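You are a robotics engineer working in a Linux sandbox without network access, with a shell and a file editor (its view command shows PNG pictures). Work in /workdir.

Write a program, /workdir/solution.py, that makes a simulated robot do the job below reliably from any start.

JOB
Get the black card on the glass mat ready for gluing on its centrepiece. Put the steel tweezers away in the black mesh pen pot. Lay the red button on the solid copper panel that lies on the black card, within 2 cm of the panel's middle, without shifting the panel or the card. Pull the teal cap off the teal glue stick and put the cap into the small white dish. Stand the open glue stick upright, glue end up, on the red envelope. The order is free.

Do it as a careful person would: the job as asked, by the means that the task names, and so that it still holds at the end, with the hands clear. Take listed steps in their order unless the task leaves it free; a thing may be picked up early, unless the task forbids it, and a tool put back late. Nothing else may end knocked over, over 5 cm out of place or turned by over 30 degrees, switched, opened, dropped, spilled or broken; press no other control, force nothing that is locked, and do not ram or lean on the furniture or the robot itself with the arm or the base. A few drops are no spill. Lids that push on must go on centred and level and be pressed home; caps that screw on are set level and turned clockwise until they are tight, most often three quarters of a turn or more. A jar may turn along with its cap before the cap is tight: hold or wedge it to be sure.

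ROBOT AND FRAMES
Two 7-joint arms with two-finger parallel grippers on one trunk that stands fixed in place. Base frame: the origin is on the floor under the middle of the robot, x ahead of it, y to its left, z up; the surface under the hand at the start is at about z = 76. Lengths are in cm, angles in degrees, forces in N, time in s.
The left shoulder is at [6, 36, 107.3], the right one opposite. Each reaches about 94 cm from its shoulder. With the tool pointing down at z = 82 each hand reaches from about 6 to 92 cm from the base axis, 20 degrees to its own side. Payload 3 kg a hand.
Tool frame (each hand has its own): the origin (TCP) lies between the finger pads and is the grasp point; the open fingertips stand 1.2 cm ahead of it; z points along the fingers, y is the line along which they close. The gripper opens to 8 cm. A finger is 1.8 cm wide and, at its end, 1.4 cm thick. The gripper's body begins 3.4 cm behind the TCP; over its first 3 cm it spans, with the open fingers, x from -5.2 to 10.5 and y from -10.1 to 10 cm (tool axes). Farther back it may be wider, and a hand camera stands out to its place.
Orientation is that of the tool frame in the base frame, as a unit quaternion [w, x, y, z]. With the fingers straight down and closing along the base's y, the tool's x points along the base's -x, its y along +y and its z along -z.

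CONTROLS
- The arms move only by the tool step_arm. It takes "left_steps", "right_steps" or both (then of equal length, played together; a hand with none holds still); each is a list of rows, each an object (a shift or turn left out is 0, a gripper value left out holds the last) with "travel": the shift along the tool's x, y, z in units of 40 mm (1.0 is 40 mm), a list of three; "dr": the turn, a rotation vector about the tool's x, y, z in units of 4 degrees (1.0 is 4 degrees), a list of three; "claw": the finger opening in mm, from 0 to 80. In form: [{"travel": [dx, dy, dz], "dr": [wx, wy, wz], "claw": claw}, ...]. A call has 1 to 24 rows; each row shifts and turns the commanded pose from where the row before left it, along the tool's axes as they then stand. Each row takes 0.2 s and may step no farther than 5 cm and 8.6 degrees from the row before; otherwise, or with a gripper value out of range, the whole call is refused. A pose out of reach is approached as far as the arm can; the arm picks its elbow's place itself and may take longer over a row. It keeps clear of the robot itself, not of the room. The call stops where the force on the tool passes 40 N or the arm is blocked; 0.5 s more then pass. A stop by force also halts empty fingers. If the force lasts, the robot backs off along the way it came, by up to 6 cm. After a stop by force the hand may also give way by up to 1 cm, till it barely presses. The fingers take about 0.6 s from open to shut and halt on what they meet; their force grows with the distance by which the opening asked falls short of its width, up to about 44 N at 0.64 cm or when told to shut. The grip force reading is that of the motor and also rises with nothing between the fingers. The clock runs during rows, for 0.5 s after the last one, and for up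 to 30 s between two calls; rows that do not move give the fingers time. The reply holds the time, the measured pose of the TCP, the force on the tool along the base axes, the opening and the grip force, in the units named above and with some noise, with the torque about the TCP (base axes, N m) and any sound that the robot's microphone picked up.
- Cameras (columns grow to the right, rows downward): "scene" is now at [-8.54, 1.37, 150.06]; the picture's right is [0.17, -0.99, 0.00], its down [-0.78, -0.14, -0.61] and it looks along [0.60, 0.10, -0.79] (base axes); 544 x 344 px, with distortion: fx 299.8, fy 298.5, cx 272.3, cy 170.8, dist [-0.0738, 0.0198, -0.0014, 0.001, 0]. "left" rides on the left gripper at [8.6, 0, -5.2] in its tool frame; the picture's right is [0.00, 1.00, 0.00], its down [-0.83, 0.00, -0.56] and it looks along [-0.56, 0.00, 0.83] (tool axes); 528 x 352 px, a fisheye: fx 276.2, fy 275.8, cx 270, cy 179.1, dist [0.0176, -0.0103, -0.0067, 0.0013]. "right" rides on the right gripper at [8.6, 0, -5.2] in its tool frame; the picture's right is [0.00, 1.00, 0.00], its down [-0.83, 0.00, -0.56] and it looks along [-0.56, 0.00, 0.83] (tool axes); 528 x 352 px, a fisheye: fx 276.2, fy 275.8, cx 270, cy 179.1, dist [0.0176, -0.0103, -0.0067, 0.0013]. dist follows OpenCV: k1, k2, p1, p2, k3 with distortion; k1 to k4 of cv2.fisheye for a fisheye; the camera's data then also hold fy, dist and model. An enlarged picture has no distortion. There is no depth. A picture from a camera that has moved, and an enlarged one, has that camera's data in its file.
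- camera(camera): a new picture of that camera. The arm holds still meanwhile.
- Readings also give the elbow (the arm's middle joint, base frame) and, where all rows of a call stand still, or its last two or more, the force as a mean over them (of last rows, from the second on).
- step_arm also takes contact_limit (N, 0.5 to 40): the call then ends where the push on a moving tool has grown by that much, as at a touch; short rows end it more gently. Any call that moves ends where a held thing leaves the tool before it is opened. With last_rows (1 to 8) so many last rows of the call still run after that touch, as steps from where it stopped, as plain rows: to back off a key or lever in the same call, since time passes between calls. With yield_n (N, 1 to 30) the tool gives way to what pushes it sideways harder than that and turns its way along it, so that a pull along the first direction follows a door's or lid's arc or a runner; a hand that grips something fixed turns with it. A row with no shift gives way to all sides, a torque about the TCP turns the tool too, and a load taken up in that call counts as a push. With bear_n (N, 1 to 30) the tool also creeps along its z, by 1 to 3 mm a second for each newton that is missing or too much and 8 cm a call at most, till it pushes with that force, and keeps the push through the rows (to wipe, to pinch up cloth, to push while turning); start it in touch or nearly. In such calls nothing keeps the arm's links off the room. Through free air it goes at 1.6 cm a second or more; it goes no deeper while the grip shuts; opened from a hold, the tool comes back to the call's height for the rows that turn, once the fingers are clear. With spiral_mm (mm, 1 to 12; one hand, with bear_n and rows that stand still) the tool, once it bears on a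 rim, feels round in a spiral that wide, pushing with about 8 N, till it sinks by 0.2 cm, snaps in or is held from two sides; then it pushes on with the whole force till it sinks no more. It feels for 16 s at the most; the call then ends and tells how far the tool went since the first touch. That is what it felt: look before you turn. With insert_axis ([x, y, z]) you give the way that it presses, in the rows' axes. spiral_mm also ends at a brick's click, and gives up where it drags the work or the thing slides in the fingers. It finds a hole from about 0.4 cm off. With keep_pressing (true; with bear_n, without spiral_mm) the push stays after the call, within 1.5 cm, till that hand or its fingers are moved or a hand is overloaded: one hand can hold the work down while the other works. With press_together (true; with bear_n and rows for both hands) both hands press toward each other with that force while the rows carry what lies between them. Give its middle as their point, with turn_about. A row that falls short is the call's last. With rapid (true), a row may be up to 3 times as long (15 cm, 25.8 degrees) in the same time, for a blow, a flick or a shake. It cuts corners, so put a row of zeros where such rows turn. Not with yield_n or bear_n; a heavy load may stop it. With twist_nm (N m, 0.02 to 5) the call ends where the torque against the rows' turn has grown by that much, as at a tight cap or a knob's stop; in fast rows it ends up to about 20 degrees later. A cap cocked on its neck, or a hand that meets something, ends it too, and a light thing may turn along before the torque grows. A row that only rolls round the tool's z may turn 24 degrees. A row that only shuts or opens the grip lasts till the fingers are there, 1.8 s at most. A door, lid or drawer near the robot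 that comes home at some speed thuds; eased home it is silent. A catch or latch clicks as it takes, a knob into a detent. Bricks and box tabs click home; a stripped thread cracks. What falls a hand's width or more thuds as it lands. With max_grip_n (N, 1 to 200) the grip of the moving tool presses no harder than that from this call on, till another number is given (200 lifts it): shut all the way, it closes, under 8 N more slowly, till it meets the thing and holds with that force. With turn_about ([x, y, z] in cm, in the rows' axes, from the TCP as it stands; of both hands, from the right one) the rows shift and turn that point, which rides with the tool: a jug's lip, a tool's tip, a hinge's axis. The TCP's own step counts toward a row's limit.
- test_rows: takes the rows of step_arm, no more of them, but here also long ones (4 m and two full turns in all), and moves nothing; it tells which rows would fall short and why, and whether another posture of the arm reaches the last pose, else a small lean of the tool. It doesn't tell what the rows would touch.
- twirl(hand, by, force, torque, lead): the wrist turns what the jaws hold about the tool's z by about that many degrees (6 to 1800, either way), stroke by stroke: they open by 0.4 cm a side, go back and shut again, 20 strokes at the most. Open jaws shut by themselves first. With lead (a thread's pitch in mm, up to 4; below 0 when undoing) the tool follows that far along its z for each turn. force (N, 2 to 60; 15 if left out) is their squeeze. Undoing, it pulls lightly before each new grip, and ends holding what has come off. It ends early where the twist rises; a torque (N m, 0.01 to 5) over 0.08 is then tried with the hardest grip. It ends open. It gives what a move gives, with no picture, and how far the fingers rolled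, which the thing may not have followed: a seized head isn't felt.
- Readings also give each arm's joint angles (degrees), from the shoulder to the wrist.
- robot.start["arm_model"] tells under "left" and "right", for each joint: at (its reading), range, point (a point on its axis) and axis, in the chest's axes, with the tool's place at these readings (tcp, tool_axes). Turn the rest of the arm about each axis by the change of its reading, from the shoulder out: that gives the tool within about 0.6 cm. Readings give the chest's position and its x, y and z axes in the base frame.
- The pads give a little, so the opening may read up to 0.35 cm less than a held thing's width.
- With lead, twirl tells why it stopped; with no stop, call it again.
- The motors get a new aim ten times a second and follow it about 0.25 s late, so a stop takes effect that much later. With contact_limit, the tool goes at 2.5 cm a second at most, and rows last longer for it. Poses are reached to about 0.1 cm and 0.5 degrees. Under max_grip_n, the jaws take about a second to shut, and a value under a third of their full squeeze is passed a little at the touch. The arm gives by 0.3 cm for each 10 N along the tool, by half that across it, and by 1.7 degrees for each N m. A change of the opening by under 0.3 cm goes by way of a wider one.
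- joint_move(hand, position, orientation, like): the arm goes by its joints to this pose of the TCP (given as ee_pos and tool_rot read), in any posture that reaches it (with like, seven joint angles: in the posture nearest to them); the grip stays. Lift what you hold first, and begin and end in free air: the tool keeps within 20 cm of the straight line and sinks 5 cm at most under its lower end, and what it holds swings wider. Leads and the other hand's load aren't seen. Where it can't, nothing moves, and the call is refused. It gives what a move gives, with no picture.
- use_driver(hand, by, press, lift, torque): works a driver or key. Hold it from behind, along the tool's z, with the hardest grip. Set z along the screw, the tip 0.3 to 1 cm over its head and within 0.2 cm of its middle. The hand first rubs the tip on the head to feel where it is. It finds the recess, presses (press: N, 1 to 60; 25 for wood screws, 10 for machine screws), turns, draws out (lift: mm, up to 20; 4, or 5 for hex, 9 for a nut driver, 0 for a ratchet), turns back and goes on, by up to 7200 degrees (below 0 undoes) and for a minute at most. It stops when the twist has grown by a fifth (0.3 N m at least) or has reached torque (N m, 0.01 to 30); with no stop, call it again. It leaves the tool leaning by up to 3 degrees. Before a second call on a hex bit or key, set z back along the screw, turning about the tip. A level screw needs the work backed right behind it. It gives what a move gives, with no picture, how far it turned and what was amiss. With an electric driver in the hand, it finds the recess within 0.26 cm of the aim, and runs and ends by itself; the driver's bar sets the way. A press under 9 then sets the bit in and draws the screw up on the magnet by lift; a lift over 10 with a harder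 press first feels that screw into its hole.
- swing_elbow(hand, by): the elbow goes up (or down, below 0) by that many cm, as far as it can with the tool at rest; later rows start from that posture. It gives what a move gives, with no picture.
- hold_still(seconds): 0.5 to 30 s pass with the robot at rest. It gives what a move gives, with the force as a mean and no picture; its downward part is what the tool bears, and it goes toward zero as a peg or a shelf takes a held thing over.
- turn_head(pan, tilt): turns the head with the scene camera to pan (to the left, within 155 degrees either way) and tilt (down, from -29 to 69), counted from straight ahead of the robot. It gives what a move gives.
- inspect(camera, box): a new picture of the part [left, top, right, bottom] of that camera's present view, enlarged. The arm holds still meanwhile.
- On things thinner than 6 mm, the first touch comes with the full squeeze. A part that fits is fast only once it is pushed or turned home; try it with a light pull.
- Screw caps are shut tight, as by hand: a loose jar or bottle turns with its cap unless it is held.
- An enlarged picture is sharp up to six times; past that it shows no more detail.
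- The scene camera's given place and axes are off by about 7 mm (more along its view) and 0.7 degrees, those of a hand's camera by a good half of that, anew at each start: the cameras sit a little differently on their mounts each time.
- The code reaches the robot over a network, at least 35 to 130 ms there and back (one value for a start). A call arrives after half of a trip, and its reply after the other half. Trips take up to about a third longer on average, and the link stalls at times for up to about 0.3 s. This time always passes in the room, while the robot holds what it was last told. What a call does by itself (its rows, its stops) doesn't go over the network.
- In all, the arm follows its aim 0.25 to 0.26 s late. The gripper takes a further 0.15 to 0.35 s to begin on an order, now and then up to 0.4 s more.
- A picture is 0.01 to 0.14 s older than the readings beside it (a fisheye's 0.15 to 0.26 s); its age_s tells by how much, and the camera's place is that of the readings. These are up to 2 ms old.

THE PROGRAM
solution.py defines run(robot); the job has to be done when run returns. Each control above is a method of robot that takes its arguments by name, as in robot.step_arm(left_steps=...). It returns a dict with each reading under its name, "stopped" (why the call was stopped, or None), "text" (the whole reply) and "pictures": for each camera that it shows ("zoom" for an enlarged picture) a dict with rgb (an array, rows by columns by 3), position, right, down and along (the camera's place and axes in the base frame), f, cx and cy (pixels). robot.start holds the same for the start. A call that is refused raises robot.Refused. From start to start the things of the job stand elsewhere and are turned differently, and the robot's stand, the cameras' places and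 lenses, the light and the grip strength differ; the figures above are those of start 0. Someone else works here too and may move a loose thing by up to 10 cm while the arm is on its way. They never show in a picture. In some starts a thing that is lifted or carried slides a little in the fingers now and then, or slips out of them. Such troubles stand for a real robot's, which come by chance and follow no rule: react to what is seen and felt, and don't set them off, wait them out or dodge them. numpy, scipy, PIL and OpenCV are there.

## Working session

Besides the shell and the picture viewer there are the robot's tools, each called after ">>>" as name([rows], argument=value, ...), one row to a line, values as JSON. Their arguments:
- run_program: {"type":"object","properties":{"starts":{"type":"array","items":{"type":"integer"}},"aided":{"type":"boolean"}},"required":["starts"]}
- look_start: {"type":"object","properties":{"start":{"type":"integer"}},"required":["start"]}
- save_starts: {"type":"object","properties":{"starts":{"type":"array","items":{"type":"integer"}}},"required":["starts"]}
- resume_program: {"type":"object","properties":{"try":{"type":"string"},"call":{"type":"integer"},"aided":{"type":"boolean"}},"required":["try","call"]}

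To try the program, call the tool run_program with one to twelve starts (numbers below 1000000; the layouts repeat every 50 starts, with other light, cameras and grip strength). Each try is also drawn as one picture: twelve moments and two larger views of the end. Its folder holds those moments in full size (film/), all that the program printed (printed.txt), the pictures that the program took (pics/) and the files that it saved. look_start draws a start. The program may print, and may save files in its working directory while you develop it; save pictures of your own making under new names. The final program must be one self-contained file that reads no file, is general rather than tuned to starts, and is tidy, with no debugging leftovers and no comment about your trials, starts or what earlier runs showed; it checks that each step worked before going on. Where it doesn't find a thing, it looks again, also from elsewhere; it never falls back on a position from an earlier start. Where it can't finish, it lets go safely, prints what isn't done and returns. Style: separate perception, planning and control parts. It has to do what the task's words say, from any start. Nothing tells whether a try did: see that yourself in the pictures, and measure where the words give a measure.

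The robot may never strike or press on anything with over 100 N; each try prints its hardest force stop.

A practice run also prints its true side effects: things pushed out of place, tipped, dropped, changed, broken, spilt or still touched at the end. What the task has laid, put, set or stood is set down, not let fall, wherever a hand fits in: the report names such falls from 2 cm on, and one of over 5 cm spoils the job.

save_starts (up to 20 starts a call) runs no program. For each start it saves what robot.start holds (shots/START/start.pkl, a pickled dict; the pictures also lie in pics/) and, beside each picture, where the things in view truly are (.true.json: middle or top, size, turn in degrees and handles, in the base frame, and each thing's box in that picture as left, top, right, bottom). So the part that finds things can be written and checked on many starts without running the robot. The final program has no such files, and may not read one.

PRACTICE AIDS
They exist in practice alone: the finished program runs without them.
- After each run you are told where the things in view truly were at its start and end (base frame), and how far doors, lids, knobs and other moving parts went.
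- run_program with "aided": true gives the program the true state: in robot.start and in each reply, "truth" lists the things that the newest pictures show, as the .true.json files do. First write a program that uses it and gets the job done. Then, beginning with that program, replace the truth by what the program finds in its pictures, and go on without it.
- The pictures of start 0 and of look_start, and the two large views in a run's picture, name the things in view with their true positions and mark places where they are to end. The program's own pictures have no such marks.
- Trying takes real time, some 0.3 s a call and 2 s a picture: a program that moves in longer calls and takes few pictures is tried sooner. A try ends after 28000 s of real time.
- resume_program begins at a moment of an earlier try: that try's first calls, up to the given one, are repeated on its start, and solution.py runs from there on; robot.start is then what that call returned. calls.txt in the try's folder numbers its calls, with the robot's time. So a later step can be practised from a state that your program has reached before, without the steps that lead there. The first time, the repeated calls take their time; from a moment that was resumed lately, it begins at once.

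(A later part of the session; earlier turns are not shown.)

```bash
cd /workdir && cat src/c2_grips.py src/d_control.py
```

```text
# ---- Where to put the hand: candidate reaches for each step of the job ----------------

CAP_GRIP_PITCH, CAP_GRIP_HEIGHT = 45.0, 8.5
BODY_GRIP_PITCH, BODY_GRIP_HEIGHT = 20.0, 4.5
HANDLE_GRIP = 5.0  # from the tweezers' middle
PULL = 3.4
YAWS = range(0, 360, 15)
HOVER = {'button': 3.0, 'tweezers': 12.0, 'stick': 8.0, 'cap': 11.0}  # how high a thing is carried
OPENING = {'button': 4.2, 'tweezers': 3.4, 'stick': 5.0, 'cap': 4.6}
RELEASE = {'button': 1.8, 'tweezers': 1.0, 'stick': 1.8, 'cap': 1.0}  # by how much the fingers open to let go
WIDTH = {'button': (1.6, 2.4), 'tweezers': (0.45, 1.5), 'stick': (2.0, 2.8), 'cap': (2.0, 3.6)}


def lookouts(sign, kind):
    """Tool poses from which the hand on that side sees the desk: as usual, from elsewhere, or its far end."""
    middle, aside, end = 7 + 15 * sign, 7 + 21 * sign, 4 + 52 * sign
    places = {'usual': [(71, middle, 0), (53, middle, 0), (36, middle, 0), (46, middle, 180)],
              'elsewhere': [(41, aside, -90 * sign), (72, aside, -90 * sign), (58, middle, 180),
                            (72, aside, 90 * sign), (41, aside, 90 * sign)],
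              'ends': [(36, end, 0), (54, end, 0), (70, end - 8 * sign, 0), (40, end + 12 * sign, 180)]}[kind]
    height = TRAVEL_HEIGHT - 2 * (kind == 'elsewhere')
    return [shift((x, y, height)) @ turn(Z, yaw) @ POINTING_DOWN for x, y, yaw in places]


def side_grip(pitch, height):
    """A grip on the stick in its own frame, from -x, with the camera toward the glue end."""
    return frame(height * Z, np.cos(np.radians(pitch)) * X - np.sin(np.radians(pitch)) * Z, Z)


def flat_grip(spot, yaw, lean, roll=0.0):
    """Fingertips on a surface at spot. With lean > 0 the hand leans over toward its camera."""
    pose = turn(Z, yaw) @ POINTING_DOWN @ turn(Y, -lean) @ turn(X, roll)
    toe = np.array([np.clip(lean / 30, -0.62, 0.62), 0, FINGERTIP])
    lowest_corner = np.array([0.9 * np.sign(lean), 0, FINGERTIP])
    pose[:3, 3] = spot - pose[:3, :3] @ toe
    pose[2, 3] = spot[2] - pose[2, :3] @ lowest_corner
    return pose


def from_above(grip, cost):
    return Reach([backed(grip, 14.0), backed(grip, 3.5), grip], cost)


def bearing(direction):
    return np.degrees(np.arctan2(direction[1], direction[0]))


def button_grips(button):
    """The more the hand leans, the less of the thin button its fingers get."""
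    return [from_above(flat_grip(button.at, yaw, lean), abs(lean) / 15 + (lean / 12) ** 2)
            for yaw in YAWS for lean in (0, 6, 12, 18, 24, 30, -6, -12, -20, -30, -42)]


def tweezers_grips(tweezers):
    along, under = tweezers.pose[:3, 0], tweezers.at - Z * TWEEZERS_HEIGHT / 2
    return [from_above(flat_grip(under + along * offset, bearing(along) + about, lean, roll),
                       abs(lean) / 20 + abs(roll) / 3 + about / 90 + cost)
            for about in (0, 180) for lean in (0, 8, 14, 20, 26, 31, -10, -20, -30)
            for offset, cost in ((0, 0.0), (-1.2, 0.4), (-3.0, 4.0), (3.0, 8.0)) for roll in (0, -5, 5)]


def standing_grips(thing):
    """On the upright cap from above, on the capped stick by its cap, on the open stick by its body."""
    if thing.name == 'cap':
        upper_half = shift(thing.at + 0.7 * Z)
        return [from_above(upper_half @ turn(Z, yaw) @ POINTING_DOWN @ turn(Y, lean), abs(lean - 25) / 30)
                for yaw in YAWS for lean in (0, 25, 45)]
    pitch, height = (CAP_GRIP_PITCH, CAP_GRIP_HEIGHT) if thing.capped else (BODY_GRIP_PITCH + 4, BODY_GRIP_HEIGHT)
    return [Reach([lifted(backed(pose, 7), 4), backed(pose, 4.2), pose])
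            for yaw in YAWS for pose in [shift(thing.at) @ turn(Z, yaw) @ side_grip(pitch, height)]]


def lying_grips(thing):
    """On the lying stick or cap. A grip in which it cannot be stood up only serves to lay it somewhere better."""
    axis, reaches = thing.pose[:3, 2], []
    places = [(along, 0.5) for along in (BODY_GRIP_HEIGHT, 5.3, 3.7, 2.3, 1.0, 7.5)]
    if thing.name == 'cap':
        places = [(along, over) for over in (0.5, 1.05) for along in (0.45, 0.1)]
    for (rank, (along, over)), way, lean in itertools.product(enumerate(places), (1, -1), (30, 22, 0, -22, -45)):
        grip = frame(thing.at + along * axis + over * Z, -Z, way * axis) @ turn(Y, -lean)
        stands = can_stand(replace(thing, pose=inverse(grip) @ thing.pose))
        reaches.append(from_above(grip, 0.4 * rank + abs(lean - 22) / 40 + 6 * (not stands)))
    if thing.name == 'cap':
        reaches += [from_above(frame(thing.at + 0.5 * Z, -Z, way * np.cross(axis, Z)) @ turn(Y, -lean), 8.0)
                    for way in (1, -1) for lean in (22, 0, -22)]
    return reaches


def toes(opening):
    """The outer corners of the fingertips in the tool frame."""
    return np.array([(x, side * (opening / 2 + 1.4), FINGERTIP) for x in (-0.9, 0.9) for side in (-1, 1)])


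def over_ledge(grip, opening, thing, mat):
    """How far the open fingertips would stand out over the desk's edge, or onto the mat from beside it."""
    corners = carry(grip, toes(opening))
    within = (np.divide(MAT_SIZE, 2) - np.abs(carry(inverse(mat.pose), np.vstack([thing.at, corners]))[:, :2])).min(1)
    onto_mat = within[1:].max() + 0.5 if within[0] < 0 else 0.0
    return max(0.0, onto_mat, mat.at[0] - DESK_EDGE - corners[:, 0].min()) * (corners[:, 2].min() < MAT + 0.5)


def turn_about(point, angle):
    return shift(point) @ turn(Z, angle) @ shift(-point)


def squared(thing, grip):
    """A lying thing as the closing fingers turn it."""
    if not thing.lying:
        return thing
    axis = thing.pose[:3, 0 if thing.name == 'tweezers' else 2]
    slant = (bearing(grip[:3, 1]) - bearing(axis) + 45) % 90 - 45
    return replace(thing, pose=turn_about(carry(grip, FINGERTIP * Z[None])[0], slant) @ thing.pose)


def slanted(reaches, thing, room):
    """The same grips at a slant to a lying thing, where it has room to be turned square."""
    options, balls = [], thing.balls()
    for reach, slant in itertools.product(reaches, (-42, -22, 22, 42)):
        swing = turn_about(carry(reach.poses[-1], FINGERTIP * Z[None])[0], slant)
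        poses = [swing @ pose for pose in reach.poses]
        before, after = (room.distance(carry(pose, balls[:, :3])) - balls[:, 3]
                         for pose in (thing.pose, squared(thing, poses[-1]).pose))
        if after.min() > min(0.0, before.min() - 0.3):
            options.append(Reach(poses, reach.cost + abs(slant) / 20))
    return options


def grips_on(thing, opening, mat, slant_in=None):
    """Ways to pick a thing up, as reaches through a far look, a near look and the grip.

    slant_in: the room, if the grips are to be at a slant.
    """
    round_grips = standing_grips if thing.upright else lying_grips
    reaches = {'button': button_grips, 'tweezers': tweezers_grips}.get(thing.name, round_grips)(thing)
    if slant_in is not None and thing.lying:
        reaches = slanted(reaches, thing, slant_in)
    return [replace(reach, cost=reach.cost + 3 * over_ledge(reach.poses[-1], opening, thing, mat)) for reach in reaches]


def can_stand(load):
    """Whether a held thing can be put right side up in the grip that the hand has on it."""
    hand = inverse(load.pose)
    if load.name == 'stick':
        return hand[2, 2] < -0.25 and hand[2, 0] > 0 and hand[2, 3] > 3.5
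    return load.name != 'cap' or hand[2, 2] < -0.45


def rests(load, lying_too):
    """How a held thing may be set down, as (its pose over a spot at the origin, cost).

    The cap may be let go a little tilted, since it rights itself; the tweezers, with their points on the desk.
    """
    if load.name == 'button':
        return [(np.eye(4), 0.0)]
    if load.name == 'tweezers':
        points = shift(TWEEZERS_LENGTH / 2 * X)
        return [(shift(Z * TWEEZERS_HEIGHT / 2) @ inverse(points) @ turn(Y, -slope) @ points @ turn(X, roll), slope / 3)
                for slope in (0, 22, 33) for roll in (0, 180)]
    outward = inverse(load.pose)[:3, 2] * [-1, -1, 0] + 1e-6 * X  # from the thing's axis toward the hand
    turns = []
    if can_stand(load):
        tilts = (0, 8, 16) if load.name == 'cap' else (0,)
        turns += [(turn(unit(np.cross(outward, Z)), tilt), tilt / 5) for tilt in tilts]
    if lying_too:
        turns += [(inverse(frame((0, 0, 0), outward, Z)), 5.0)]
    below, options = CAP_LENGTH / 2 * (load.name == 'cap'), []
    for rest, cost in turns:
        height = below * abs(rest[2, 2]) + CAP_RADIUS * np.hypot(rest[2, 0], rest[2, 1])
        middle = carry(rest, load.balls()[:, :3]).mean(0) * [1, 1, 0]
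        options.append((shift(height * Z - middle) @ rest, cost))
    return options


def set_downs(load, spots, lying_too=False):
    """Ways to set the held thing on one of the spots, given as (point on the surface, cost)."""
    reaches = []
    for (spot, cost), (rest, rest_cost), yaw in itertools.product(spots, rests(load, lying_too), YAWS):
        tool = shift(spot) @ turn(Z, yaw) @ rest @ inverse(load.pose)
        look = lifted(tool, HOVER[load.name])
        if load.name == 'stick' and rest[2, 2] > 0.8:
            look = shift(-7 * unit(tool[:3, 2] * [1, 1, 0])) @ look
        reaches.append(Reach([look, lifted(tool, 2.0), tool], cost + rest_cost))
    return reaches


def spots_on(place):
    """Where to set a thing down on the panel, the dish or the envelope, as (point, cost)."""
    if place.name != 'envelope':
        return [(place.at + Z * DISH_FLOOR * (place.name == 'dish'), 0.0)]
    return [(carry(place.pose, np.array([[u, v, 0]]))[0], np.hypot(u, v) / 4)
            for u, v in itertools.product((0, -2.5, 2.5, -4.5, 4.5), (0, -2.2, 2.2))]


def free_spots(things):
    """Bare places on the near part of the desk, as (point, cost)."""
    x, y, _ = things['mat'].at
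    spots = np.array([[x - DESK_EDGE + inward, y + across, DESK]
                      for inward in (12, 16, 20) for across in range(-32, 33, 4)])
    free = np.full(len(spots), 12.0)
    for thing in things.values():
        radius = {'envelope': 8, 'dish': 8, 'pot': 8}.get(thing.name, 4)
        free = np.minimum(free, level_distance(spots, thing.at) - radius)
    costs = (12 - free) / 4 + np.abs(spots[:, 1]) / 30
    return [(spots[i], costs[i]) for i in np.argsort(costs)[:8]]


def ways_aside(load, things, rooms):
    """Ways to set the load on a bare place; a round thing so that an arm in one of the rooms can stand it up."""
    reaches = set_downs(load, free_spots(things), lying_too=True)
    laid = {i: replace(load, pose=reach.poses[-1] @ load.pose) for i, reach in enumerate(reaches)}
    regrips = [replace(min(lying_grips(thing), key=lambda grip: grip.cost), tag=i)
               for i, thing in laid.items() if not thing.upright]
    costs = {i: 10.0 * (not thing.upright) for i, thing in laid.items()}
    for regrip in (regrip for room in rooms for regrip in rate(regrips, room)):
        costs[regrip.tag] = min(costs[regrip.tag], regrip.cost)
    return [replace(reach, cost=reach.cost + costs[i]) for i, reach in enumerate(reaches)]


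def ways_into_pot(load, pot):
    """Ways to lower the tweezers point first into the pot, clear of pens and wall, the fingers over the rim."""
    spots = np.array([pot.at + radius * heading(angle) for radius in (0.6, 1.3, 1.9, 2.4) for angle in YAWS])
    lines = spots[:, None] + Z * np.arange(0.5, 13.5, 0.5)[:, None]
    free = POT_FOOT_RADIUS - 0.1 - level_distance(spots, pot.at)
    for foot, top in pot.pens:
        free = np.minimum(free, distance_to_rod(lines, foot, top).min(1) - PEN_RADIUS)
    chosen = []
    for i in np.argsort(-free):
        if len(chosen) < 4 and all(level_distance(spots[i], spots[j]) > 1.5 for j in chosen):
            chosen.append(i)
    reaches = []
    for i, yaw in itertools.product(chosen, YAWS):
        hanging = frame(spots[i] + Z * (POT_FLOOR + TWEEZERS_LENGTH / 2), heading(yaw), Z)
        tool = hanging @ inverse(load.pose)
        tool = lifted(tool, max(0.0, pot.at[2] + POT_HEIGHT + 0.6 - carry(tool, toes(3.0))[:, 2].min()))
        reaches.append(Reach([lifted(tool, 14.0), lifted(tool, 1.6), tool], 5 * (free.max() - free[i])))
    return reaches


def ways_to_place(load, place):
    return ways_into_pot(load, place) if place.name == 'pot' else set_downs(load, spots_on(place))


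def hands_clearance(a, b):
    """Distance between two hands' bodies at these poses."""
    points = carry(inverse(a) @ b, HAND_POINTS)
    return min(np.linalg.norm(points - np.clip(points, low, high), axis=1).min() for low, high in HAND_BOXES)


def last_grip(name):
    """The grip, in the thing's frame, in which the stick or the tweezers go to their place."""
    return side_grip(BODY_GRIP_PITCH, BODY_GRIP_HEIGHT) if name == 'stick' else frame(HANDLE_GRIP * X, -X, Z)


def second_grips(load):
    """For the other hand: (grip in the held thing's frame, cost), clear of the hand that holds it."""
    holder = inverse(load.pose)
    if load.name == 'stick':
        facing = bearing(holder[:3, 2]) + 180
        return [(turn(Z, facing) @ last_grip('stick'), 0.0)]
    if holder[0, 3] > HANDLE_GRIP - 3.2:
        return []
    grips = [(last_grip('tweezers') @ turn(Z, roll) @ turn(Y, pitch), abs(pitch) / 10 + roll / 600)
             for roll in (0, 180) for pitch in (0, -15, 15)]
    clear = [(grip, cost) for grip, cost in grips
             if min(hands_clearance(holder, backed(grip, back)) for back in (0, 2, 4, 6)) > 1.0]
    return sorted(clear, key=lambda option: option[1])[:2]


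def meetings(load, toward, things):
    """Ways for two hands to meet on a held thing: (holder's reach, other hand's reach).

    toward is the side (+1 left, -1 right) from which the other hand comes. The holder's
    reach is the way by which it will leave, backward.
    """
    holder = inverse(load.pose)
    goal = things['envelope' if load.name == 'stick' else 'pot'].at
    grips, pairs = second_grips(load), []
    for x, y, rise, yaw in itertools.product((36, 44, 52), (-10, 0, 10, 20), (3, 9, 15), (0, -25, 25, -50, 50)):
        spot = np.array([x, y, MAT + rise])
        if level_distance(spot, things['panel'].at) < 13:
            continue
        cost = rise / 12 + abs(yaw) / 100 + level_distance(spot, goal) / 60
        if load.name == 'stick':
            facing = bearing(holder[:3, 2])
            places = [shift(spot) @ turn(Z, 90 * toward + yaw - facing)]
        else:
            places = [shift(spot + 6 * Z) @ turn(Z, 90 * toward + yaw) @ turn(Y, -slope) for slope in (30, 50)]
        for place, (grip, grip_cost) in itertools.product(places, grips):
            first, second = place @ holder, place @ grip
            leave = lifted(first, PULL) if load.name == 'stick' else backed(first, 3.0)
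            pairs.append((Reach([backed(leave, 6), leave, first], cost, len(pairs)),
                          Reach([backed(second, 7), backed(second, 3.5), second], cost + grip_cost, len(pairs))))
    return pairs


# ======================================================================================
# Control
# ======================================================================================

def read_pose(readings, side):
    w, x, y, z = readings[side + '_tool_rot']
    pose = shift(readings[side + '_ee_pos'])
    pose[:3, :3] = Rotation.from_quat([x, y, z, w]).as_matrix()
    return pose


class Arm:
    """One arm with its gripper. Both arms share one dict of the latest readings."""

    MAX_ROWS, ROW_LENGTH, ROW_ANGLE = 24, 4.0, 4.0

    def __init__(self, robot, side, readings):
        self.robot, self.side, self.readings = robot, side, readings
        self.model = ArmModel(robot.start['arm_model'][side], np.array(readings['chest position']))
        self.aim = self.pose  # the commanded pose, from which rows count
        self.load = None      # the held thing, with its pose in the tool frame
        self.width = 0.0      # the opening when it was gripped
        self.heard = ''       # the sounds during this arm's moves

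    @property
    def pose(self):
        return read_pose(self.readings, self.side)

    @property
    def posture(self):
        return np.array(self.readings[self.side + '_joint angles'], float)

    @property
    def gap(self):
        return self.readings[self.side + '_finger_gap']

    @property
    def gripping(self):
        return self.gap > 0.4 * self.width

    def _note(self, reply):
        self.readings.update(reply)
        self.heard += str(reply.get('heard', ''))
        if reply['stopped'] or apart(self.pose, self.aim)[0] > 0.8:
            self.aim = self.pose
        self.check_load()
        return reply['stopped']

    def _step(self, rows, **options):
        return self._note(self.robot.step_arm(**{self.side + '_steps': rows}, **options))

    def check_load(self):
        if self.load is not None and not self.gripping:
            lost, self.load = self.held(), None
            raise Slip(lost)

    def _run(self, goals, step, **options):
        """Goes straight through the goals; returns why it stopped early, or None."""
        poses = [self.aim] + list(goals)
        path = path_through(poses, piece_counts(poses, step, min(7.0, 3.0 * step)))
        for first in range(0, len(path) - 1, self.MAX_ROWS):
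            part = path[first:first + self.MAX_ROWS + 1]
            moves = inverse(part[:-1]) @ part[1:]
            turns = Rotation.from_matrix(moves[:, :3, :3]).as_rotvec(degrees=True)
            rows = [{'travel': (move[:3, 3] / self.ROW_LENGTH).tolist(), 'dr': (swing / self.ROW_ANGLE).tolist()}
                    for move, swing in zip(moves, turns)]
            self.aim = part[-1]
            stopped = self._step(rows, **options)
            if stopped:
                return stopped
        return None

    def move(self, *goals, step=2.5):
        """Through free air."""
        stopped = self._run(goals, step)
        distance, angle = apart(self.pose, goals[-1])
        if stopped or distance > 1.0 or angle > 5.0:
            raise Setback(f'the {self.side} hand did not get there ({stopped})')

    def creep(self, goal, limit=4.0, step=0.5):
        """Slowly; returns whether a touch ended the move."""
        return bool(self._run([goal], step, contact_limit=limit))

    def feel_down(self, depth):
        """Sinks by up to depth; returns whether it met something."""
        return self.creep(shift(-depth * Z) @ self.aim, limit=2.0, step=0.1)

    def swing(self, posture):
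        """By the joints, in pieces short enough to keep to the planned way. Returns whether the robot agreed."""
        start = self.posture
        pieces = int(np.ceil((np.abs(posture - start) / [60, 45, 60, 45, 75, 60, 170]).max()))
        for target in np.linspace(start, posture, max(pieces, 1) + 1)[1:]:
            pose = self.model.poses(target[None])[0]
            x, y, z, w = Rotation.from_matrix(pose[:3, :3]).as_quat().tolist()
            try:
                reply = self.robot.joint_move(hand=self.side, position=pose[:3, 3].tolist(),
                                              orientation=[w, x, y, z], like=target.tolist())
            except self.robot.Refused:
                return False
            self.aim = pose
            if self._note(reply):
                raise Setback(f'the {self.side} arm was stopped ({reply["stopped"]})')
        return True

    def open(self, gap):
        self.load = None
        if abs(self.gap - gap) > 0.25:
            self._step([{'claw': 10.0 * gap}])

    def grip(self, thing, least, most):
        """Shuts on a thing whose width should lie in this range; returns whether it does."""
        self._step([{'claw': 0.0}])
        if not least < self.gap < most:
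            return False
        self.width = self.gap
        self.load = replace(thing, pose=inverse(self.pose) @ thing.pose)
        self.load.pose[1, 3] -= carry(self.load.pose, thing.balls()[:, :3])[:, 1].mean()  # the fingers centre it
        return True

    def held(self):
        """The held thing, in the base frame."""
        return replace(self.load, pose=self.pose @ self.load.pose)
```

```bash
cd /workdir && cat src/c_planning.py src/b4_calibration.py
```

```text
# ======================================================================================
# Planning
# ======================================================================================

HAND_POINTS = np.vstack([box_points(low, high, 2.0) for low, high in HAND_BOXES])
HAND_BALLS = np.array([[0, y, -7.5, 4.2] for y in (-7.5, -3.7, 0, 3.7, 7.5)]
                      + [[0, 0, -1.5, 3.2], [9, 0, -6.8, 2.0], [-4, 0, -6.5, 2.6]])
HEADROOM, HEADROOM_FROM = 131.0, 52.0  # desk lamps hang over the far part of the desk
TRAVEL_HEIGHT = 99.0
OVER_ALL = DESK + PEN_LENGTH  # higher than anything that may have been moved into the way
POINTING_DOWN = frame((0, 0, 0), -Z, -X)


class ArmModel:
    """Kinematics and bulk of one arm. Postures come in stacks of shape (n, 7)."""

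    EASY = np.array([15.0, 5.0, 10.0, 120.0, 0.0, 65.0, -45.0])
    STIFFNESS = np.array([0.5, 0.6, 1.0, 0.1, 0.25, 0.4, 0.08])
    LIMIT_MARGIN, LEAST_ELBOW_BEND = 5.0, 36.0

    def __init__(self, model, chest):
        self.zero = np.array(model['at'], float)
        limits = np.array(model['range'], float)
        self.low, self.high = limits[:, 0] + self.LIMIT_MARGIN, limits[:, 1] - self.LIMIT_MARGIN
        self.low[3] = self.LEAST_ELBOW_BEND
        self.points = np.array(model['point'], float) + chest
        self.axes = unit(model['axis'])
        self.cross = np.array([np.cross(np.eye(3), axis) for axis in self.axes])
        tool_axes = np.array(model['tool_axes'], float)
        self.tool = frame(np.array(model['tcp']) + chest, tool_axes[2], tool_axes[0])
        self.shoulder = self.points[0]
        self.sign = np.sign(self.shoulder[1])
        self.ball_links, self.ball_points, self.ball_radii = self._bulk()
        self.parked = self.solve((shift((36, 54 * self.sign, TRAVEL_HEIGHT + 1)) @ POINTING_DOWN)[None])[0][0]

    def _bulk(self):
        """Balls that cover the arm from the upper arm to the wrist, and the link of each."""
        shoulder, elbow, wrist = self.points[1], self.points[3], self.points[5]
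        forearm = self.axes[4] * np.sign(self.axes[4] @ (wrist - elbow))
        inward = self.axes[5] * -np.sign(self.axes[5][1]) * self.sign
        balls = [(2, shoulder + (elbow - shoulder) * share, 7.0) for share in (0.35, 0.65)]
        balls += [(3, elbow + self.axes[3] * offset, 7.0) for offset in (-5, 5)]
        balls += [(4, wrist - forearm * back, 6.3) for back in (34, 28, 22)]
        balls += [(4, wrist - forearm * back + inward * offset, 5.2)
                  for back, offset in ((18, 4.5), (12, 7), (6, 8), (0, 8), (0, 4))]
        balls += [(5, wrist, 5.6)]
        balls += [(6, carry(self.tool, np.array([[0, 0, z]]))[0], 4.7) for z in (-14, -17.5, -21, -24.5)]
        return tuple(np.array(column) for column in zip(*balls))

    def links(self, postures):
        angles = np.radians(postures - self.zero)[..., None, None]
        rotations = np.eye(3) + np.sin(angles) * self.cross + (1 - np.cos(angles)) * (self.cross @ self.cross)
        links = np.zeros(postures.shape + (4, 4))
        links[..., :3, :3] = rotations
        links[..., :3, 3] = self.points - (rotations @ self.points[..., None])[..., 0]
        links[..., 3, 3] = 1
        for joint in range(1, 7):
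            links[:, joint] = links[:, joint - 1] @ links[:, joint]
        return links

    def poses(self, postures):
        return self.links(postures)[:, 6] @ self.tool

    def balls(self, postures):
        links = self.links(postures)[:, self.ball_links]
        return (links[..., :3, :3] @ self.ball_points[..., None])[..., 0] + links[..., :3, 3]

    def all_balls(self, posture):
        """Arm and hand in one posture, as rows of x, y, z, radius."""
        hand = carry(self.poses(posture[None])[0], HAND_BALLS[:, :3])
        return np.c_[np.vstack([self.balls(posture[None])[0], hand]), np.r_[self.ball_radii, HAND_BALLS[:, 3]]]

    def strain(self, postures):
        """How awkward postures are: far from the easy one, or near a joint's limit."""
        room = np.minimum(postures - self.low, self.high - postures)
        return (self.STIFFNESS * ((postures - self.EASY) / 90) ** 2 + np.maximum(0, 1 - room / 15) ** 2).sum(-1)

    def converge(self, postures, goals, rounds, relax=0.0):
        """Least joint motion toward the goal poses, as the arm's own control does it.

        With relax, the spare freedom is used to ease the posture. Returns the postures and
        which of them reach their goal.
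        """
        for step in range(rounds + 1):
            links = self.links(postures)
            tools = links[:, 6] @ self.tool
            swing = Rotation.from_matrix(goals[:, :3, :3] @ np.swapaxes(tools[:, :3, :3], 1, 2)).as_rotvec()
            error = np.c_[(goals[:, :3, 3] - tools[:, :3, 3]) / 100, swing]
            if step == rounds:
                return postures, np.abs(error * [4, 4, 4, 1, 1, 1]).max(1) < 0.004
            axes = (links[..., :3, :3] @ self.axes[..., None])[..., 0]
            points = (links[..., :3, :3] @ self.points[..., None])[..., 0] + links[..., :3, 3]
            jacobian_t = np.concatenate([np.cross(axes, tools[:, None, :3, 3] - points) / 100, axes], 2)
            jacobian = np.swapaxes(jacobian_t, 1, 2)
            ease = np.zeros_like(postures)
            if relax and step < rounds - 4:
                pushed = np.maximum(0, self.low + 15 - postures) - np.maximum(0, postures - self.high + 15)
                ease = np.radians(relax * (self.STIFFNESS * (self.EASY - postures) + 3 * pushed))
            wanted = error[..., None] - jacobian @ ease[..., None]
            least = jacobian_t @ np.linalg.solve(jacobian @ jacobian_t + 1e-4 * np.eye(6), wanted)
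            change = np.degrees(ease + least[..., 0])
            change *= np.minimum(1, 25 / np.maximum(np.abs(change).max(1, keepdims=True), 1e-9))
            postures = np.clip(postures + change, self.low, self.high)

    def solve(self, goals):
        """The easiest posture for each goal pose, and its strain (infinite if out of reach)."""
        seeds = [[20.0, 15, 10, 115, roll, 60, twist] for roll in (-90, 0, 90) for twist in (-150, -45, 60)]
        starts, targets = np.tile(seeds, (len(goals), 1)), np.repeat(goals, len(seeds), 0)
        postures, reached = self.converge(starts, targets, 32, relax=0.3)
        strain = np.where(reached, self.strain(postures), np.inf).reshape(len(goals), -1)
        best = strain.argmin(1)
        rows = np.arange(len(goals))
        return postures.reshape(len(goals), -1, 7)[rows, best], strain[rows, best]

    def follow(self, postures, paths):
        """Postures along paths of poses (n, k, 4, 4), and which paths can be followed."""
        steps, followed = [], np.ones(len(postures), bool)
        for k in range(paths.shape[1]):
            postures, reached = self.converge(postures, paths[:, k], 3)
            followed &= reached
            steps.append(postures)
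        return np.stack(steps, 1), followed


def path_through(poses, counts):
    """Straight ways through poses, each cut into so many pieces; the first pose is included."""
    legs = [between(a, b, np.arange(1, n + 1) / n) for a, b, n in zip(poses, poses[1:], counts)]
    return np.concatenate([poses[0][None]] + legs)


def piece_counts(poses, length=2.0, angle=8.0):
    return [int(max(1, *np.ceil(np.divide(apart(a, b), (length, angle))))) for a, b in zip(poses, poses[1:])]


def distance_to_vessel(points, vessel, hollow):
    """Distance from points to the pot or the dish as a solid, or to its wall alone; below 0 within."""
    radius, height = (POT_RADIUS, POT_HEIGHT) if vessel.name == 'pot' else (DISH_RADIUS, DISH_HEIGHT)
    radii, heights = level_distance(points, vessel.at), points[..., 2] - vessel.at[2]
    out, above = radii - radius, heights - height
    solid = np.hypot(np.maximum(out, 0), np.maximum(above, 0)) + np.minimum(np.maximum(out, above), 0)
    if not hollow:
        return solid
    if vessel.name == 'pot':
        return np.maximum(solid, -out - 0.5)
    return np.maximum(solid, 0.8 * (heights - DISH_FLOOR) - 0.6 * (radii - DISH_FLOOR_RADIUS))


class Room:
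    """What one arm has to keep clear of. Slack is the clearance left beyond the needed margin."""

    HAND_MARGIN, FINGER_MARGIN, ARM_MARGIN = 0.7, 0.3, 2.0

    def __init__(self, things, model, gap, load=None, other=None, other_hand=True, into=None):
        """load: the held thing in the tool frame; other: the other arm's balls; into: a vessel to be entered."""
        self.model, self.things, self.other, self.into = model, things, other, into
        self.other_hand = other_hand
        fingers = np.vstack([box_points(low, high, 1.5) for low, high in finger_boxes(gap)])
        self.tips = np.c_[fingers, np.zeros(len(fingers))]
        if load is not None:
            balls = load.balls()
            radii = balls[:, 3] * (0.3 if into == 'pot' else 1.0)  # in the pot, the tweezers may brush pens and wall
            self.tips = np.vstack([self.tips, np.c_[carry(load.pose, balls[:, :3]), radii]])

    def distance(self, points, enter=False):
        """Distance from points to the nearest standing thing."""
        nearest = np.full(points.shape[:-1], 50.0)
        for thing in self.things:
            if thing.name in ('pot', 'dish'):
                nearest = np.minimum(nearest, distance_to_vessel(points, thing, enter and thing.name == self.into))
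                for foot, top in thing.pens:
                    nearest = np.minimum(nearest, distance_to_rod(points, foot, top) - PEN_RADIUS - 0.15)
            elif thing.name in ('stick', 'cap', 'tweezers', 'button'):
                balls = thing.balls()
                ends = carry(thing.pose, balls[[0, len(balls) // 2 if thing.name == 'button' else -1], :3])
                nearest = np.minimum(nearest, distance_to_rod(points, *ends) - balls[:, 3].max() - 0.2)
        return nearest

    def hand_slack(self, poses):
        """Slack of the hand and its load to things, and of the hand's body to the desk."""
        body, tips = carry(poses, HAND_POINTS), carry(poses, self.tips[:, :3])
        to_things = np.minimum(self.distance(body).min(-1) - self.HAND_MARGIN,
                               (self.distance(tips, enter=True) - self.tips[:, 3]).min(-1) - self.FINGER_MARGIN)
        return to_things, body[..., 2].min(-1) - MAT - 0.3

    def lowest(self, poses):
        tips = (carry(poses, self.tips[:, :3])[..., 2] - self.tips[:, 3]).min(-1)
        return np.minimum(tips, carry(poses, HAND_POINTS)[..., 2].min(-1))

    def arm_slack(self, postures):
        """Slack of the arm to things, desk, lamps, the trunk and the other arm."""
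        model = self.model
        arm, radii = model.balls(postures), model.ball_radii
        hand = carry(model.poses(postures), HAND_BALLS[:, :3])
        slack = np.minimum(self.distance(arm), arm[..., 2] - MAT) - radii - self.ARM_MARGIN
        to_lamps = np.hypot(np.maximum(0, HEADROOM - arm[..., 2]), np.maximum(0, HEADROOM_FROM - arm[..., 0]))
        slack = np.minimum(slack, to_lamps - radii).min(1)
        outer = model.ball_links >= 5
        far, far_radii = np.concatenate([arm[:, outer], hand], 1), np.r_[radii[outer], HAND_BALLS[:, 3]]
        slack = np.minimum(slack, (far[..., 0] - far_radii).min(1) - model.shoulder[0])
        for base in (model.shoulder, model.shoulder * [1, -1, 1]):
            slack = np.minimum(slack, (distance_to_rod(far, base - 35 * Z, base + 4 * Z) - far_radii).min(1) - 11.0)
        if self.other is not None:
            mine, mine_radii = np.concatenate([arm, hand], 1), np.r_[radii, HAND_BALLS[:, 3]]
            distances = np.linalg.norm(mine[:, :, None] - self.other[:, :3], axis=-1)
            gaps = distances - mine_radii[:, None] - self.other[:, 3]
            if not self.other_hand:
                gaps[:, len(radii):, len(radii):] = 50.0
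            slack = np.minimum(slack, gaps.min((1, 2)) - (2.5 if self.other_hand else 1.0))
        return slack

    def slack(self, postures):
        return np.minimum(np.minimum(*self.hand_slack(self.model.poses(postures))), self.arm_slack(postures))


@dataclass
class Reach:
    """Straight ways through tool poses; the last pose is where the work is done."""
    poses: list
    cost: float = 0.0
    tag: object = None
    postures: np.ndarray = None  # along the ways, once rated


def rate(reaches, room):
    """Those reaches that the arm can do clear of everything, cheapest first."""
    if not reaches:
        return []
    model = room.model
    counts = piece_counts(reaches[0].poses, 2.5)
    paths = np.array([path_through(reach.poses, counts) for reach in reaches])
    to_things, to_desk = (np.array(part) for part in zip(*(np.min(room.hand_slack(path), 1) for path in paths)))
    costs = np.array([reach.cost for reach in reaches]) + 0.5 * np.maximum(0, 2.5 - to_things) ** 2
    index = np.flatnonzero((to_things >= 0) & (to_desk >= 0))
    index = index[np.argsort(costs[index], kind='stable')][:240]
    if not len(index):
        return []
    ends, strain = model.solve(paths[index, -1])
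    postures, followed = model.follow(ends, paths[index, ::-1])
    postures = postures[:, ::-1]
    slack = room.arm_slack(postures.reshape(-1, 7)).reshape(len(index), -1).min(1)
    costs = costs[index] + np.maximum(strain, model.strain(postures[:, 0])) + 0.1 * np.maximum(0, 3 - slack) ** 2
    good = np.flatnonzero(followed & (slack >= 0) & np.isfinite(costs))
    return [replace(reaches[index[i]], cost=costs[i], postures=postures[i]) for i in good[np.argsort(costs[good])]]


def way_is_clear(room, postures, spare, floor):
    """Whether a way keeps its distance; near its ends, as much as they have is enough."""
    poses = room.model.poses(postures)
    to_things, to_desk = room.hand_slack(poses)
    travelled = np.r_[0, np.cumsum(np.linalg.norm(np.diff(poses[:, :3, 3], axis=0), axis=1))]
    for slack, wanted, slope in ((to_things, spare, 0.05 * spare), (to_desk, 0.0, 0.1),
                                 (room.arm_slack(postures), 0.0, 0.1), (room.lowest(poses), floor, 0.3)):
        near_start = slack[0] - 0.25 + slope * travelled
        near_end = slack[-1] - 0.25 + slope * (travelled[-1] - travelled)
        if (slack < np.minimum(wanted, np.minimum(near_start, near_end))).any():
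            return False
    return True


def plan_retreat(room, posture, start, length):
    """The pose to go to from start to get about so far away from the desk: up, back along the fingers, or both."""
    ways = length * np.array([(0, 1), (0.57, 0.57), (1.3, 0.15), (0, 0.43), (0.57, 0.07)])
    goals = [lifted(backed(start, back), rise) for back, rise in ways]
    paths = np.array([path_through([start, goal], [6]) for goal in goals])
    postures, followed = room.model.follow(np.tile(posture, (len(goals), 1)), paths)
    slack = np.array([room.slack(way[1:]).min() for way in postures])
    return goals[np.argmax(np.where(followed, np.minimum(slack, 1.5), -50) - 0.05 * np.arange(len(goals)))]


def plan_glide(room, posture, goal):
    """Poses to go straight through to a goal, as low as the things on the desk allow, or None."""
    start = room.model.poses(posture[None])[0]
    for rise in (0, 3, 6, 9, 13):
        level = max(start[2, 3], goal[2, 3]) + rise
        vias = [shift(Z * (level - pose[2, 3])) @ pose for pose in (start, goal)]
        for poses in ([start, goal],) * (rise == 0) + ([start] + vias + [goal],):
            postures, followed = room.model.follow(posture[None], path_through(poses, piece_counts(poses))[None])
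            if followed[0] and way_is_clear(room, postures[0], 1.5, MAT + 1.5):
                vias = path_through(poses, piece_counts(poses, np.inf, 120.0))  # a half turn could go either way
                return vias[1:], postures[0, -1]
    return None


def plan_swing(room, start, goal):
    """Postures to go through by the joints from one posture to another, or None."""
    model = room.model

    def height(posture):
        return model.poses(posture[None])[0, 2, 3]

    def adjusted(posture, floor, level=None, pull=0.0):
        """With the hand at that level, but over the floor, and pulled in toward the shoulder."""
        pose = model.poses(posture[None])[0]
        rise = max(floor - room.lowest(pose), 0.0 if level is None else level - pose[2, 3])
        rise = min(rise, max(0.0 if level is None else -99.0, TRAVEL_HEIGHT + 3 - pose[2, 3]))
        inward = unit((model.shoulder - pose[:3, 3]) * [1, 1, 0])
        for extra in (0, 4, 8):
            moved, reached = model.converge(posture[None], (shift(Z * rise + inward * (pull + extra)) @ pose)[None], 8)
            if reached[0]:
                return moved[0]
        return posture

    def routes(least):
        yield [start, goal]
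        for pull, floor, count in itertools.product((0, 12, -10), (least + 2, DESK + 22), (1, 3)):
            up, over = adjusted(start, floor), adjusted(goal, floor)
            vias = [adjusted(up + (over - up) * share, floor, height(up) + (height(over) - height(up)) * share, pull)
                    for share in np.arange(1, count + 1) / (count + 1)]
            yield [start, up] + vias + [over, goal]

    for spare, floor in ((2.0, OVER_ALL), (2.0, DESK + 7), (0.7, DESK + 4)):
        for route in routes(floor):
            legs = [np.linspace(a, b, int(np.abs(b - a).max() / 3) + 2) for a, b in zip(route, route[1:])]
            if way_is_clear(room, np.concatenate(legs), spare, floor):
                return [b for a, b in zip(route, route[1:]) if np.abs(b - a).max() > 0.5]
    return None




# ---- Calibration ----------------------------------------------------------------------

def hit_level(pose, bearings, level):
    """Where rays of a camera meet a level plane; rays that do not point down end far away."""
    rays = bearings @ pose[:3, :3].T
    return pose[:3, 3] + rays * ((level - pose[2, 3]) / np.minimum(rays[..., 2], -0.01))[..., None]


def balance_colours(views, camera):
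    """Sets the camera's gains so that the commonest colour in front of the mat comes out as the desk's wood."""
    grid, samples = level_grid(MOSTLY_WOOD, 0.5, DESK), []
    for view in (view for view in views if view.camera is camera):
        pixels = view.project(grid)
        samples.extend(view.sample(view.rgb, pixels)[view.sample(view.open, pixels) > 0.99] + 1)
    if samples:
        colours = samples / np.sum(samples, 1, keepdims=True)
        typical = np.median(colours, 0)
        for share in (60, 45):
            distances = np.linalg.norm(colours - typical, axis=1)
            typical = np.median(colours[distances <= np.percentile(distances, share)], 0)
        camera.gains = WOOD / typical


def desk_map(view, grid):
    """The fine detail of the view as seen from straight above, and where that is valid."""
    pixels = view.project(grid)
    grey = np.log(view.sample(view.rgb, pixels).mean(2) + 15)
    valid = (view.sample(view.open, pixels) > 0.99) & (view.distance(grid) < 1.8 * (view.eye[2] - DESK))
    return cv2.GaussianBlur(grey, (0, 0), 0.9) - cv2.GaussianBlur(grey, (0, 0), 4), valid.astype(np.uint8)


def matches(first, second, parts, reach):
    """Marks that two desk maps both show, some from each part: (row, column, shift from one map to the other)."""
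    half = 9
    wide = half + reach
    both = cv2.erode(first[1] & second[1], np.ones((2 * half + 1,) * 2), borderValue=0)
    both[:wide] = both[-wide:] = both[:, :wide] = both[:, -wide:] = 0
    for part in parts:
        corners = cv2.goodFeaturesToTrack(first[0], 90, 0.002, 12, mask=both & part, blockSize=9)
        for column, row in ([] if corners is None else corners[:, 0].astype(int)):
            patch = first[0][row - half:row + half + 1, column - half:column + half + 1]
            window = second[0][row - wide:row + wide + 1, column - wide:column + wide + 1]
            likeness = cv2.matchTemplate(window, patch, cv2.TM_CCOEFF_NORMED)
            _, best, _, (u, v) = cv2.minMaxLoc(likeness)
            rivals = cv2.circle(likeness.copy(), (u, v), 3, -1, -1)
            if best > 0.6 and rivals.max() < best - 0.08 and 0 < u < 2 * reach and 0 < v < 2 * reach:
                peak = [(low - high) / (2 * (low + high - 2 * best))
                        for low, high in (likeness[v, [u - 1, u + 1]], likeness[[v - 1, v + 1], u])]
                yield row, column, (u - reach + peak[0], v - reach + peak[1], 0)


def align_mounts(views, cameras, level):
    """Refines the cameras' mounts so that the views agree on the marks of desk and mat."""
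    spacing = 0.14
    grid = level_grid(WORK_AREA, spacing, (DESK + MAT) / 2)
    levels = level(grid)
    parts = [(levels == height).astype(np.uint8) for height in (DESK, MAT)]
    numbers = np.zeros(6 * len(cameras))
    for reach in (14, 5):
        maps = {view: desk_map(view, grid) for view in views}
        sightings = []
        for a, b in itertools.combinations(views, 2):
            marks = list(matches(maps[a], maps[b], parts, reach))
            if len(marks) > 3:
                rows, columns, shifts = (np.array(column) for column in zip(*marks))
                in_a = a.bearings(a.project(grid[rows, columns]))
                in_b = b.bearings(b.project(grid[rows, columns] + spacing * shifts))
                sightings.append((a, in_a, b, in_b, levels[rows, columns]))

        def misfits(numbers):
            mounts = dict(zip(cameras, as_pose(numbers.reshape(-1, 6))))
            gaps = [hit_level(a.given @ mounts[a.camera], in_a, heights)
                    - hit_level(b.given @ mounts[b.camera], in_b, heights)
                    for a, in_a, b, in_b, heights in sightings]
            return np.concatenate([gap[:, :2].ravel() for gap in gaps] + [0.1 * numbers])

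        for scale in (0.4, 0.08):
            numbers = least_squares(misfits, numbers, loss='cauchy', f_scale=scale).x
        for camera, mount in zip(cameras, as_pose(numbers.reshape(-1, 6))):
            camera.mount = mount
```

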